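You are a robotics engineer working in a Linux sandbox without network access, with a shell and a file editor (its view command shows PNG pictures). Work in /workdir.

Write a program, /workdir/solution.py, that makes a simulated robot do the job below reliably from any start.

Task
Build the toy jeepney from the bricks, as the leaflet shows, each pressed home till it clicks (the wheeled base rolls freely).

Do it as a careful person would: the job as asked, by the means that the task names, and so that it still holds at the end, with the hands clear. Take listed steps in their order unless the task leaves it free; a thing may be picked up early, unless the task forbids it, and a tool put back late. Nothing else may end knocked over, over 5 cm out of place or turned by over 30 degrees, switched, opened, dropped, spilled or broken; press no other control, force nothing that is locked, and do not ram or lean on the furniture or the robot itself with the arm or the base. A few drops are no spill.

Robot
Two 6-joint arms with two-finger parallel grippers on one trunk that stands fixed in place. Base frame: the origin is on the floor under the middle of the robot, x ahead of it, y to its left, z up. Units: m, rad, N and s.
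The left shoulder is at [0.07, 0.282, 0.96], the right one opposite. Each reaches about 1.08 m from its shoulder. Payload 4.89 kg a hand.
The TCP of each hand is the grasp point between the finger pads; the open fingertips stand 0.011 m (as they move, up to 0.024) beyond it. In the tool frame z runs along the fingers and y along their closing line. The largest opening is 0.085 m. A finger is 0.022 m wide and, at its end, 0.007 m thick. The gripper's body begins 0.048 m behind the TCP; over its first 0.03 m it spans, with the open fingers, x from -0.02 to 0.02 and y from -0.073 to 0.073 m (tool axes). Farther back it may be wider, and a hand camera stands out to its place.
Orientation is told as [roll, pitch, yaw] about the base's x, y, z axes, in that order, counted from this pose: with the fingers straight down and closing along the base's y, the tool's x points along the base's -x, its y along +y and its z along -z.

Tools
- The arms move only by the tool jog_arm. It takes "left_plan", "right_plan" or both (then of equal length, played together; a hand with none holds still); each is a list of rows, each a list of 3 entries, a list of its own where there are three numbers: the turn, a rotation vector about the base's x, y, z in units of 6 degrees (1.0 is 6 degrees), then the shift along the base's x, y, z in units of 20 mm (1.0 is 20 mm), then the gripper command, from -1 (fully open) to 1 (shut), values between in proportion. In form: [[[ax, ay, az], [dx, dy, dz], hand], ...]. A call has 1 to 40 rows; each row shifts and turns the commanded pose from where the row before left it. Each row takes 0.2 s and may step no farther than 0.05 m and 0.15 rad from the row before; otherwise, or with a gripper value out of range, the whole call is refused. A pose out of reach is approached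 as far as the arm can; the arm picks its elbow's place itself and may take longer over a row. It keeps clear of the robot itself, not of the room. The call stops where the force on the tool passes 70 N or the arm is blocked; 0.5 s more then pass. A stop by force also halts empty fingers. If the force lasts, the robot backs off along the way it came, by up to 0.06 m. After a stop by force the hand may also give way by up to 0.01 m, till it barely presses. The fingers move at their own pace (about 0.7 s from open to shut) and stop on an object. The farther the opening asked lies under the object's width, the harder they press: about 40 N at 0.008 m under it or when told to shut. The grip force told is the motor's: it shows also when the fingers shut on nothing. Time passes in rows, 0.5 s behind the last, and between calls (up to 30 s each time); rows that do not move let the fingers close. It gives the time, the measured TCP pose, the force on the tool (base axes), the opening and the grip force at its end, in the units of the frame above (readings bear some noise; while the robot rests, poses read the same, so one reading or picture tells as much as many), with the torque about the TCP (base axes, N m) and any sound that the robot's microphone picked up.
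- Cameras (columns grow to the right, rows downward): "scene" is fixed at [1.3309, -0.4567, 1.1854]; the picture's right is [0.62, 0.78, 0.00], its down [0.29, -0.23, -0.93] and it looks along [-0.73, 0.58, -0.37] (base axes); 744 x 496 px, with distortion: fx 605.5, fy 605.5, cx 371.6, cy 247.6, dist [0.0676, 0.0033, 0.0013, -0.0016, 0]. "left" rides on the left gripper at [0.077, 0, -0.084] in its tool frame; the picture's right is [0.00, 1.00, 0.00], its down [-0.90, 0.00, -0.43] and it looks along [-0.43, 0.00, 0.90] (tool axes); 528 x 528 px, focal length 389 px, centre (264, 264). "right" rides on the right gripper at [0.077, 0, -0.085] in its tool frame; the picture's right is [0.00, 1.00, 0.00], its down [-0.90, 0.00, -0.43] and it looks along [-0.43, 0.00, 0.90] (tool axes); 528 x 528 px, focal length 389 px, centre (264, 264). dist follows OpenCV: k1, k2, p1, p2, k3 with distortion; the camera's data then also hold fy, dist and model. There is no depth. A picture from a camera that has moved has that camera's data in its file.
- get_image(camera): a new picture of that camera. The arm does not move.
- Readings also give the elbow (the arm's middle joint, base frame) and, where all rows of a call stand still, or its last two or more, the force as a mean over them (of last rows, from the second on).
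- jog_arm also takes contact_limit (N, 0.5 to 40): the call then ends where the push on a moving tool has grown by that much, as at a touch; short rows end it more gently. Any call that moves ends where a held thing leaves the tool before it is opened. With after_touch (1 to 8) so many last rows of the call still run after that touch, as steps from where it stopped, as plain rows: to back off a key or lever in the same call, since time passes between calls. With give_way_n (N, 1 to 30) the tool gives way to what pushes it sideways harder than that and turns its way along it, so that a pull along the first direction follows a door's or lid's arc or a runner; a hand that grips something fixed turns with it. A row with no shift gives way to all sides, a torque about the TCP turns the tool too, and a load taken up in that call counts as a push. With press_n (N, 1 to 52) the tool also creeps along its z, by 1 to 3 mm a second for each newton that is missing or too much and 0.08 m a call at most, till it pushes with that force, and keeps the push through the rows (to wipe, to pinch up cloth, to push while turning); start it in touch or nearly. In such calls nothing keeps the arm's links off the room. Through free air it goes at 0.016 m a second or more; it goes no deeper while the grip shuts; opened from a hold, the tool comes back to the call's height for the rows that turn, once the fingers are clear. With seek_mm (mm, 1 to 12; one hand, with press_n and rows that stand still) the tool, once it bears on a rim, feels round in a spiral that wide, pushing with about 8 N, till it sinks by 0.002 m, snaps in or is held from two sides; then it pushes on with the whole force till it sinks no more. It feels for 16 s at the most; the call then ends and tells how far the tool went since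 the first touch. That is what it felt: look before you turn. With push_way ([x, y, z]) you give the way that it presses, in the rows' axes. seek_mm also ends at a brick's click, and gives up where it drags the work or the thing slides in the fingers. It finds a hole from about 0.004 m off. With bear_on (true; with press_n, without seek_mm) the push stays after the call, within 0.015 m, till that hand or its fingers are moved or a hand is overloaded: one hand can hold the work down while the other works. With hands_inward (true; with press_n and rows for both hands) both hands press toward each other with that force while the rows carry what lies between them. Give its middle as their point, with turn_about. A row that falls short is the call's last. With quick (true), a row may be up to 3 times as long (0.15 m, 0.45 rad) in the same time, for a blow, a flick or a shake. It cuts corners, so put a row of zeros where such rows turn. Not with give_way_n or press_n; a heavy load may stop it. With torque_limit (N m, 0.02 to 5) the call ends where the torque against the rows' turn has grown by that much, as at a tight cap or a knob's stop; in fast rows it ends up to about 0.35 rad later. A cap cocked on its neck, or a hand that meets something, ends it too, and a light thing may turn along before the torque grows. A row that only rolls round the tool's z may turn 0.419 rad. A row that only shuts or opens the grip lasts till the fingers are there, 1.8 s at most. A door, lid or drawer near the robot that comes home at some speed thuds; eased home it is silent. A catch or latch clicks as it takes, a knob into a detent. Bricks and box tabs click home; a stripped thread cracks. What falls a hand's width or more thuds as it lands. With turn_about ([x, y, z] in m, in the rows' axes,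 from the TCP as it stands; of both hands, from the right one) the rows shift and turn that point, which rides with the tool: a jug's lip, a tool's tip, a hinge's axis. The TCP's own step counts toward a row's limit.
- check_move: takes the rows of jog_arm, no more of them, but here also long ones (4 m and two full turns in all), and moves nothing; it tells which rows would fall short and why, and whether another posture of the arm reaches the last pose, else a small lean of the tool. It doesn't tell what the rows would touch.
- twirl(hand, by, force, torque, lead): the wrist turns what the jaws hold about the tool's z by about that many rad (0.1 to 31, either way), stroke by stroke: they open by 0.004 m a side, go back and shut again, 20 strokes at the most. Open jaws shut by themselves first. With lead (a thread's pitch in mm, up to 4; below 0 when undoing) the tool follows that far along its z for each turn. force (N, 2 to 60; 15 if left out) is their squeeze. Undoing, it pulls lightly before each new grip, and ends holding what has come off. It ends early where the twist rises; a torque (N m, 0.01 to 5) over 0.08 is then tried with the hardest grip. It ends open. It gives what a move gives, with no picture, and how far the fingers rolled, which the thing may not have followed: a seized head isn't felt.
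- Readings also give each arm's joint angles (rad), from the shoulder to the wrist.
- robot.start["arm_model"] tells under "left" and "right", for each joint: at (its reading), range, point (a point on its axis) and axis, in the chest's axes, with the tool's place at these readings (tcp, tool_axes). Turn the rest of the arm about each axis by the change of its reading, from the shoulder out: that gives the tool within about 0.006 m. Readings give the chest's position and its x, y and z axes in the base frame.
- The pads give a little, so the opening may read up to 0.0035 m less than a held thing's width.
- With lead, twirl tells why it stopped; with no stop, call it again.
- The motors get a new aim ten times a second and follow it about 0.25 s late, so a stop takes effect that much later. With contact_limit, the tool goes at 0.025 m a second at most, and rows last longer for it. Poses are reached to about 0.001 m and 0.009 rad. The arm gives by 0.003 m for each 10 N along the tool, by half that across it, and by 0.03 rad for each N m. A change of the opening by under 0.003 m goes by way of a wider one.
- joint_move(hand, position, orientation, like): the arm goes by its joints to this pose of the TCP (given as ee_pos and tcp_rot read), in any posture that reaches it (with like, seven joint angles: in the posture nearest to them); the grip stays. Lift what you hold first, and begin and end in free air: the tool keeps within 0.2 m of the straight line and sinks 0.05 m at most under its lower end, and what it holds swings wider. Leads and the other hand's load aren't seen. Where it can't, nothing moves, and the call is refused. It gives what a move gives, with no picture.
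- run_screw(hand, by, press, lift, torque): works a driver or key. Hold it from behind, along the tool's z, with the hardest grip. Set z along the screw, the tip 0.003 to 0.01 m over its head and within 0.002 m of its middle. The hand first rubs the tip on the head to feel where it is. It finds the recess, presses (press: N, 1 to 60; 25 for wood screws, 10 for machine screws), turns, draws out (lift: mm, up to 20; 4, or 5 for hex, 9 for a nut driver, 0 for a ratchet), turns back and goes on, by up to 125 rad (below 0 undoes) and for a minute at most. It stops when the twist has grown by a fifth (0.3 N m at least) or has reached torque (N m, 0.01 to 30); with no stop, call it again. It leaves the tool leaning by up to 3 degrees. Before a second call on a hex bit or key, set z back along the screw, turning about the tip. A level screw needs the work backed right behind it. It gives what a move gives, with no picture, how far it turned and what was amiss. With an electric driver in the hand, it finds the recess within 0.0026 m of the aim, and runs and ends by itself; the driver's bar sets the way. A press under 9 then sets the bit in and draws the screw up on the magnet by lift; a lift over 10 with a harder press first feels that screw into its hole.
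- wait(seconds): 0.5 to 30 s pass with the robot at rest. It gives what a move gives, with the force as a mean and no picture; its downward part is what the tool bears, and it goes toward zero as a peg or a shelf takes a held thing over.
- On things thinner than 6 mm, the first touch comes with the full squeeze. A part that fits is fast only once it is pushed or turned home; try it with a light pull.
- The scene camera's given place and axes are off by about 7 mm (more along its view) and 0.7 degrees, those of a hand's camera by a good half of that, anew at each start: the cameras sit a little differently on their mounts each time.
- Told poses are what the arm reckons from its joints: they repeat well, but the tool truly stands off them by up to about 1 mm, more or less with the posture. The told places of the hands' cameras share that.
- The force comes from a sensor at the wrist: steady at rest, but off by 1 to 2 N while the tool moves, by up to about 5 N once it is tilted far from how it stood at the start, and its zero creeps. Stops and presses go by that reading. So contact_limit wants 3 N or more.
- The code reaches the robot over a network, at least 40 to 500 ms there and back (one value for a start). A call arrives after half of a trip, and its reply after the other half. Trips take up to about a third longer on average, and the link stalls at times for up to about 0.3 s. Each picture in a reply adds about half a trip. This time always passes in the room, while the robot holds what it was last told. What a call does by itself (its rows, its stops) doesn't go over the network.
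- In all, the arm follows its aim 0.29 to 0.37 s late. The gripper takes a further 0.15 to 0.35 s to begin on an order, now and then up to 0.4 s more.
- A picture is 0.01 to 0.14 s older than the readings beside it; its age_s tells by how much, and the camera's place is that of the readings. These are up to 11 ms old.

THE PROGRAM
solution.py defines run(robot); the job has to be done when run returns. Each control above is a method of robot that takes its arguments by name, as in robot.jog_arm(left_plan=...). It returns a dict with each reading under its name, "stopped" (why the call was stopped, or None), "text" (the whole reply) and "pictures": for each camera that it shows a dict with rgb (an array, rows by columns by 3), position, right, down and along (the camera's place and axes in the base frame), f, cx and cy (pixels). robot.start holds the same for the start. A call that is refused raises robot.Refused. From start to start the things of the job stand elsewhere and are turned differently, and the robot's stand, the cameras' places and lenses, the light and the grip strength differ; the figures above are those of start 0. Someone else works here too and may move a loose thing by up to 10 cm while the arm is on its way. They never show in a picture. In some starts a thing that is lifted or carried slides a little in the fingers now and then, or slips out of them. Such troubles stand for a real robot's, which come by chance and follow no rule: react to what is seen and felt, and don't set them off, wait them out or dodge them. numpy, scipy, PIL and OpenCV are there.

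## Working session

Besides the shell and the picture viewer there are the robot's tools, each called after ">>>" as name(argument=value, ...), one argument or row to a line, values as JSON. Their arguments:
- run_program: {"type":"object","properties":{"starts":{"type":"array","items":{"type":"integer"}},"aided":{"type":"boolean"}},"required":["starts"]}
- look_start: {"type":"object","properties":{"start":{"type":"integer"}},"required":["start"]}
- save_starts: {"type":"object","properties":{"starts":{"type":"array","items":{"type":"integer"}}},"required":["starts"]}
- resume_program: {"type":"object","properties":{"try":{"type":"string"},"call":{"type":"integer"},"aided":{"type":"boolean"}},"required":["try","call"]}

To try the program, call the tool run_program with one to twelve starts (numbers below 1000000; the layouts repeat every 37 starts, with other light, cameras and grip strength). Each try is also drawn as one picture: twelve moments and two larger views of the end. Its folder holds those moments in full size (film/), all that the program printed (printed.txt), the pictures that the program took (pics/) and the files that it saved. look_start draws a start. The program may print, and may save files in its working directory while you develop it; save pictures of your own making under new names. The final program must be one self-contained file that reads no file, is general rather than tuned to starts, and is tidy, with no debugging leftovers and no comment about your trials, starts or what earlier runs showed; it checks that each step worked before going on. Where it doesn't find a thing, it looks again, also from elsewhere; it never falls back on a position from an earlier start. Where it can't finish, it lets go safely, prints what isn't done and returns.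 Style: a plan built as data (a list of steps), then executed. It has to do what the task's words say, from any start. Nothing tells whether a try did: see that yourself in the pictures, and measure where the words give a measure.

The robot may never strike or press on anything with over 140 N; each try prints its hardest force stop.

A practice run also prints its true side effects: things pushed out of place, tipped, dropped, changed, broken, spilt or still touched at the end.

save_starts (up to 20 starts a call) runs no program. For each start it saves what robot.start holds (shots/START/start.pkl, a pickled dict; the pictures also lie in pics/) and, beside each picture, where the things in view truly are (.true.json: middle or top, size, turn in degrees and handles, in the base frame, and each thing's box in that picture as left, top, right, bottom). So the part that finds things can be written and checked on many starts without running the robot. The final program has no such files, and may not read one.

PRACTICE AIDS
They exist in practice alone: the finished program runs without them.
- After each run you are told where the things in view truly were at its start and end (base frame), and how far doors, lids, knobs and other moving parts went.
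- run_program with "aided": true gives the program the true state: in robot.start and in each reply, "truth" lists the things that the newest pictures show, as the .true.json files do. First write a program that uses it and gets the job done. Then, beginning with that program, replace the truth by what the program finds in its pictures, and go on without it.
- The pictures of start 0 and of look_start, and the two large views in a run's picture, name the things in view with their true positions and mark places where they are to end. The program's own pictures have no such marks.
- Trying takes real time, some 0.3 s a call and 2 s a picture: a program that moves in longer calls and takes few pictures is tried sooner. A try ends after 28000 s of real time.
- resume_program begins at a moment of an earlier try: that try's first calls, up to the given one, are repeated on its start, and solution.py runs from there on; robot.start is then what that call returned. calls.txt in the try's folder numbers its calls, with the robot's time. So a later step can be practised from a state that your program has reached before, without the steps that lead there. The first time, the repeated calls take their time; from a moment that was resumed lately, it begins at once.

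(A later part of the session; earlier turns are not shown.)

View /tmp/ev0.png

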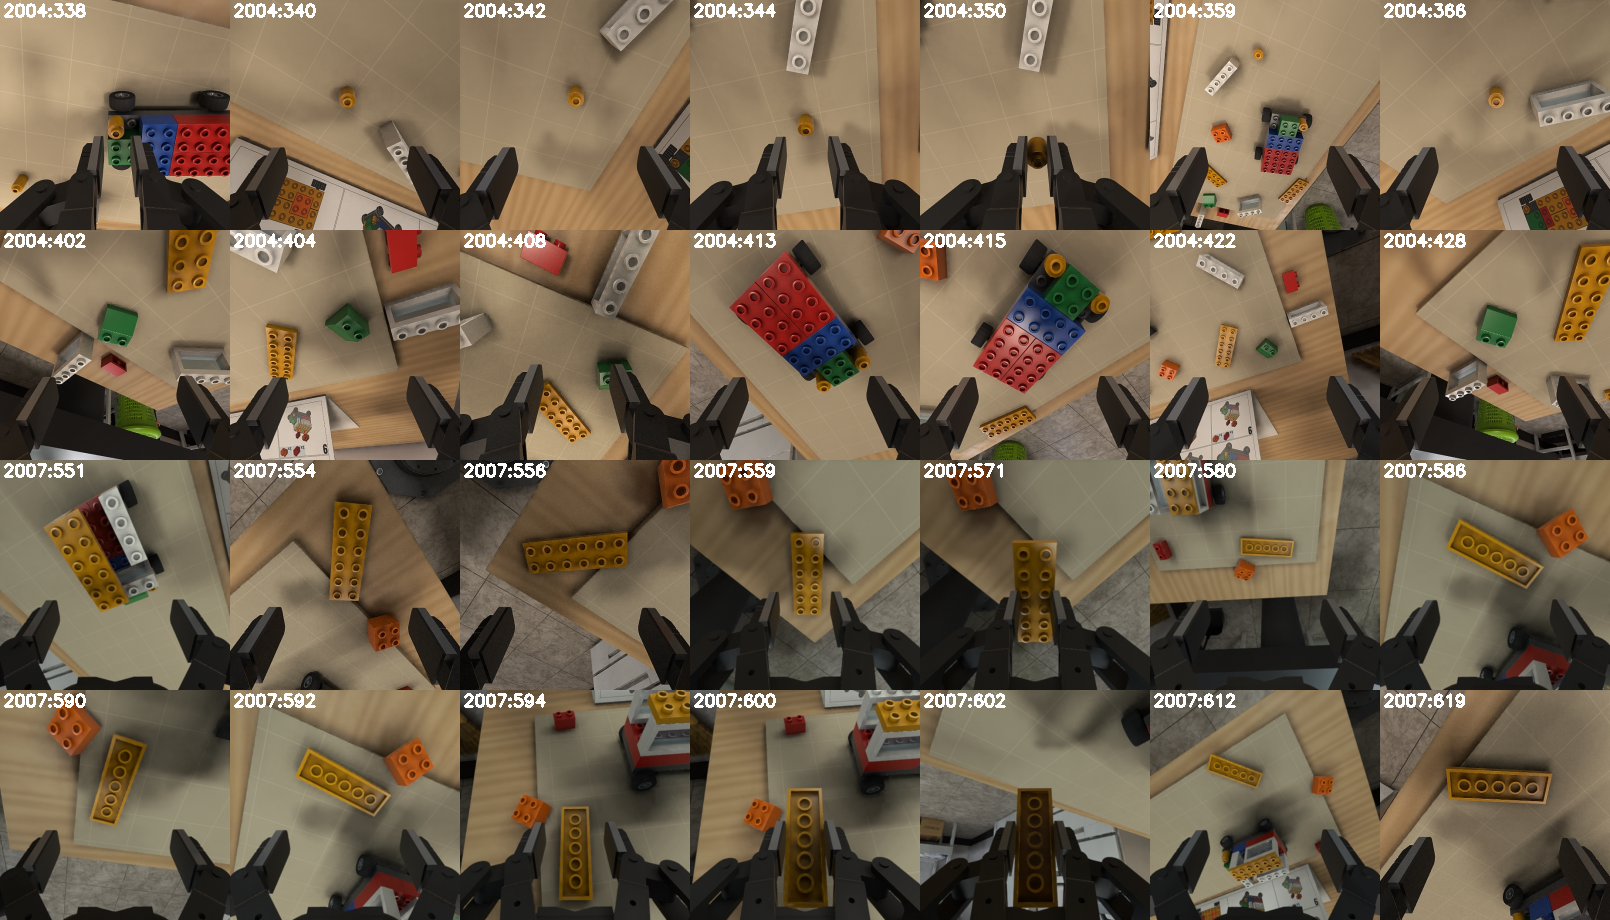

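View /tmp/ev1.png

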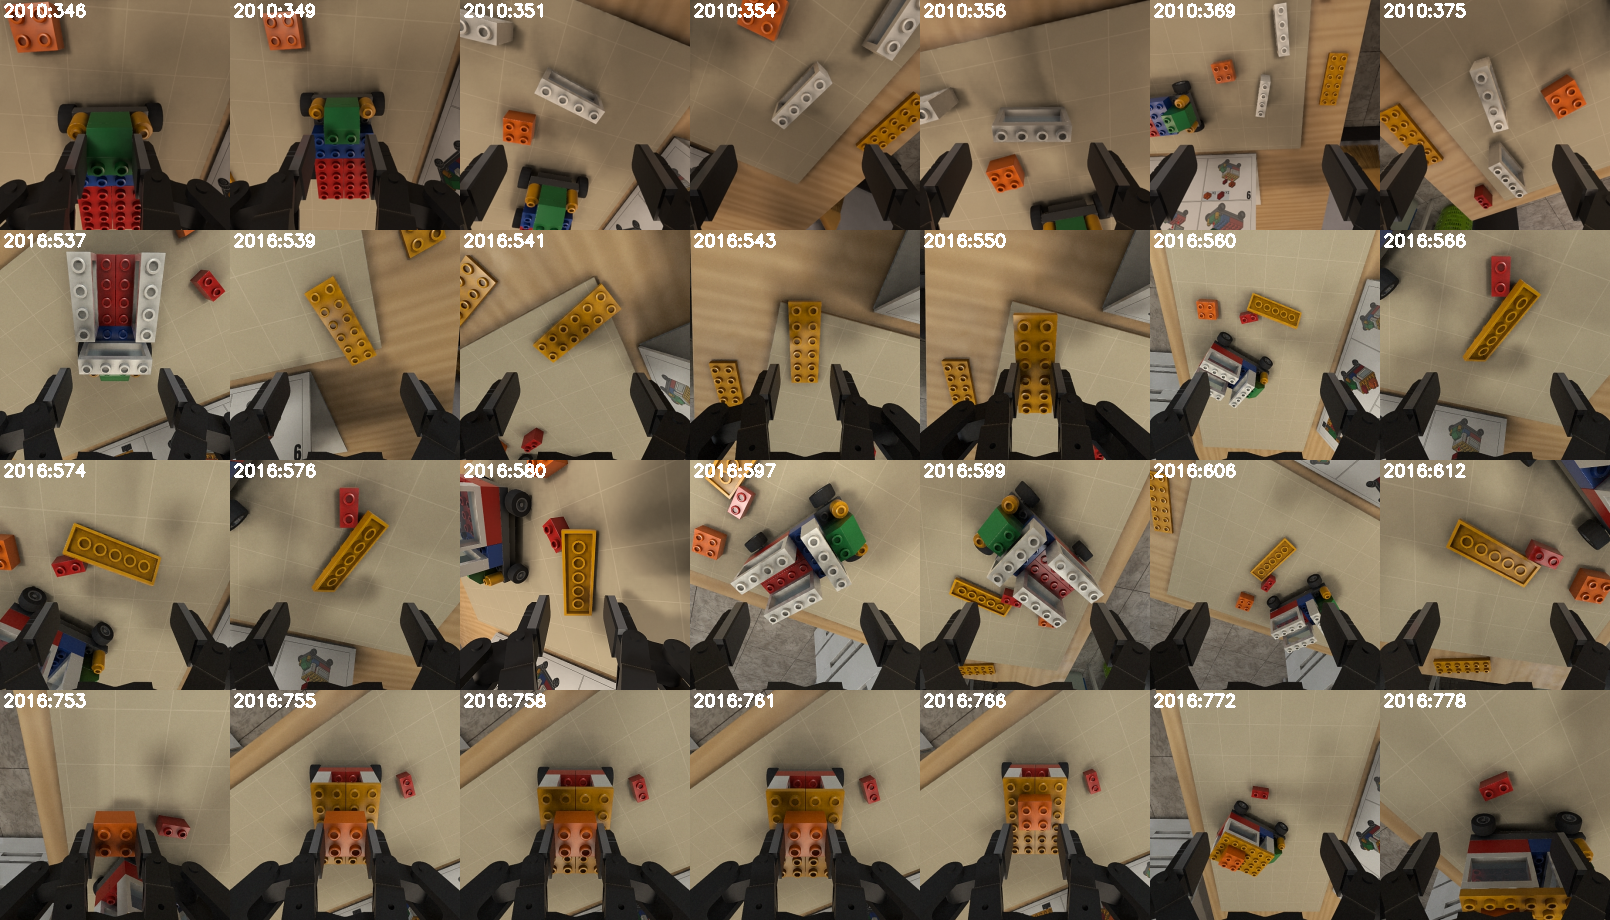

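View /tmp/ev2.png

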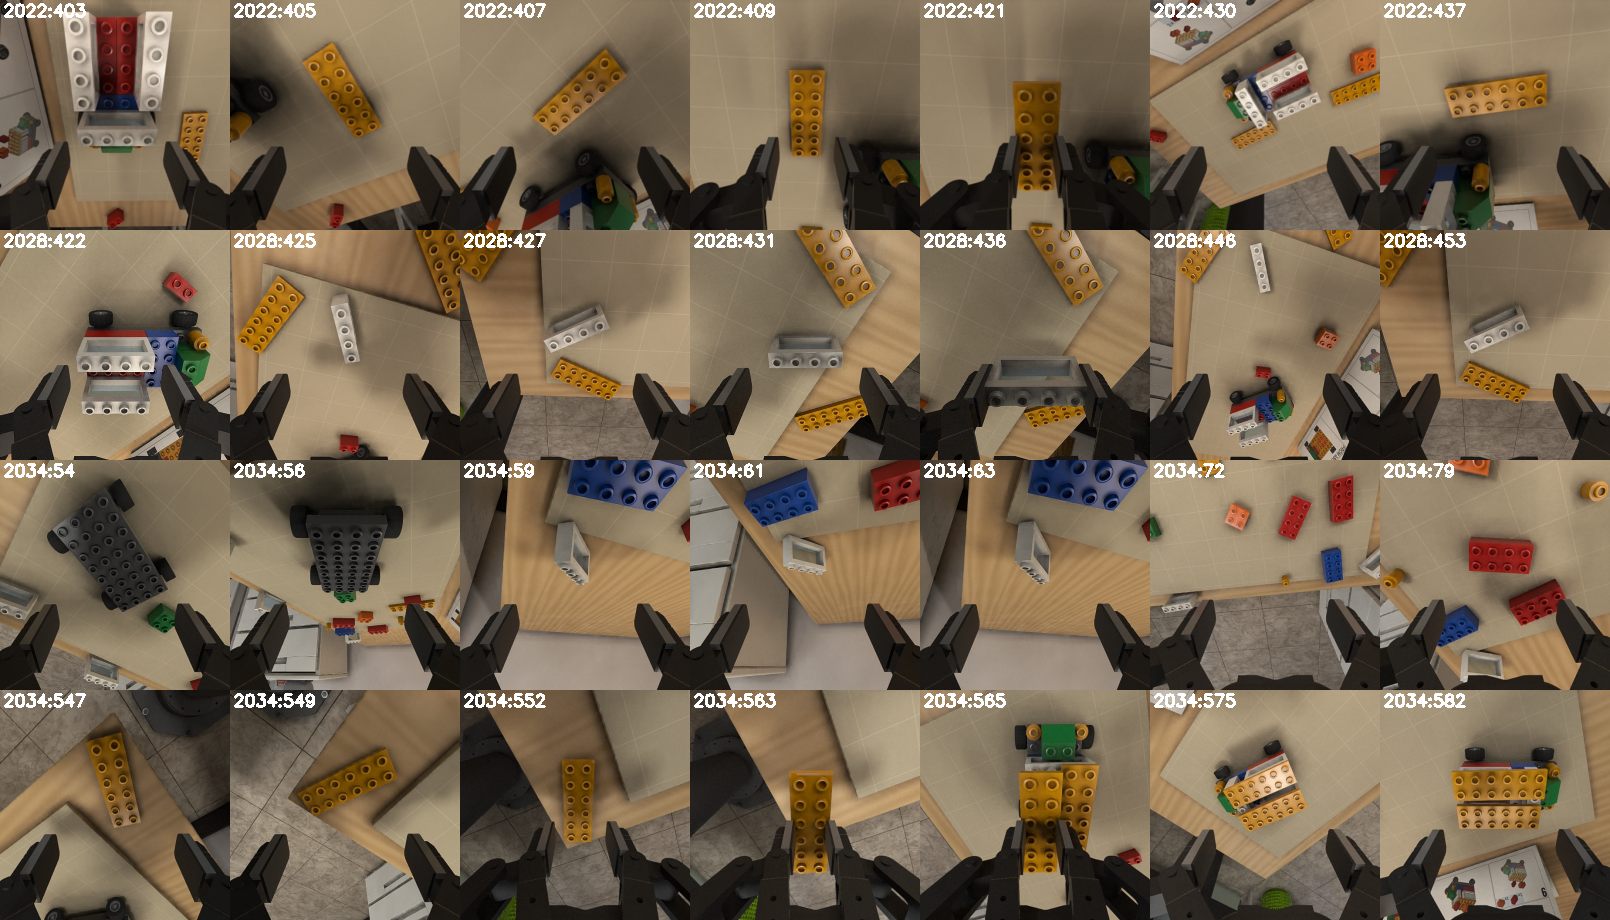

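```bash
cd /workdir && grep -n -i -E '#D|truth|pickle|open\(|imread|imwrite|\blog\("|sleep|trial run|start [0-9]' solution.py; python3 lint.py; md5sum solution.py runs/036_start2034/solution.py; tail -18 solution.py
```

```text
undefined set()
2a9137fc9097aab4dc06614a7391b785  solution.py
2a9137fc9097aab4dc06614a7391b785  runs/036_start2034/solution.py
            except Trouble:
                hand.rise(0.1, contact_limit=TOUCH_N)


def run(robot):
    builder = Builder(robot)
    try:
        builder.survey()
        for step in PLAN:
            builder.add(step)
        doubtful = builder.doubtful_steps()
        print("Not seen in place: " + ", ".join(step.shape.name for step in doubtful) if doubtful
              else "The jeepney is built.")
    except Trouble as trouble:
        left = PLAN[len(builder.done):]
        print(f"Stopped: {trouble}. Not done: " + (", ".join(step.shape.name for step in left) or "the last look"))
    finally:
        builder.retire()
```

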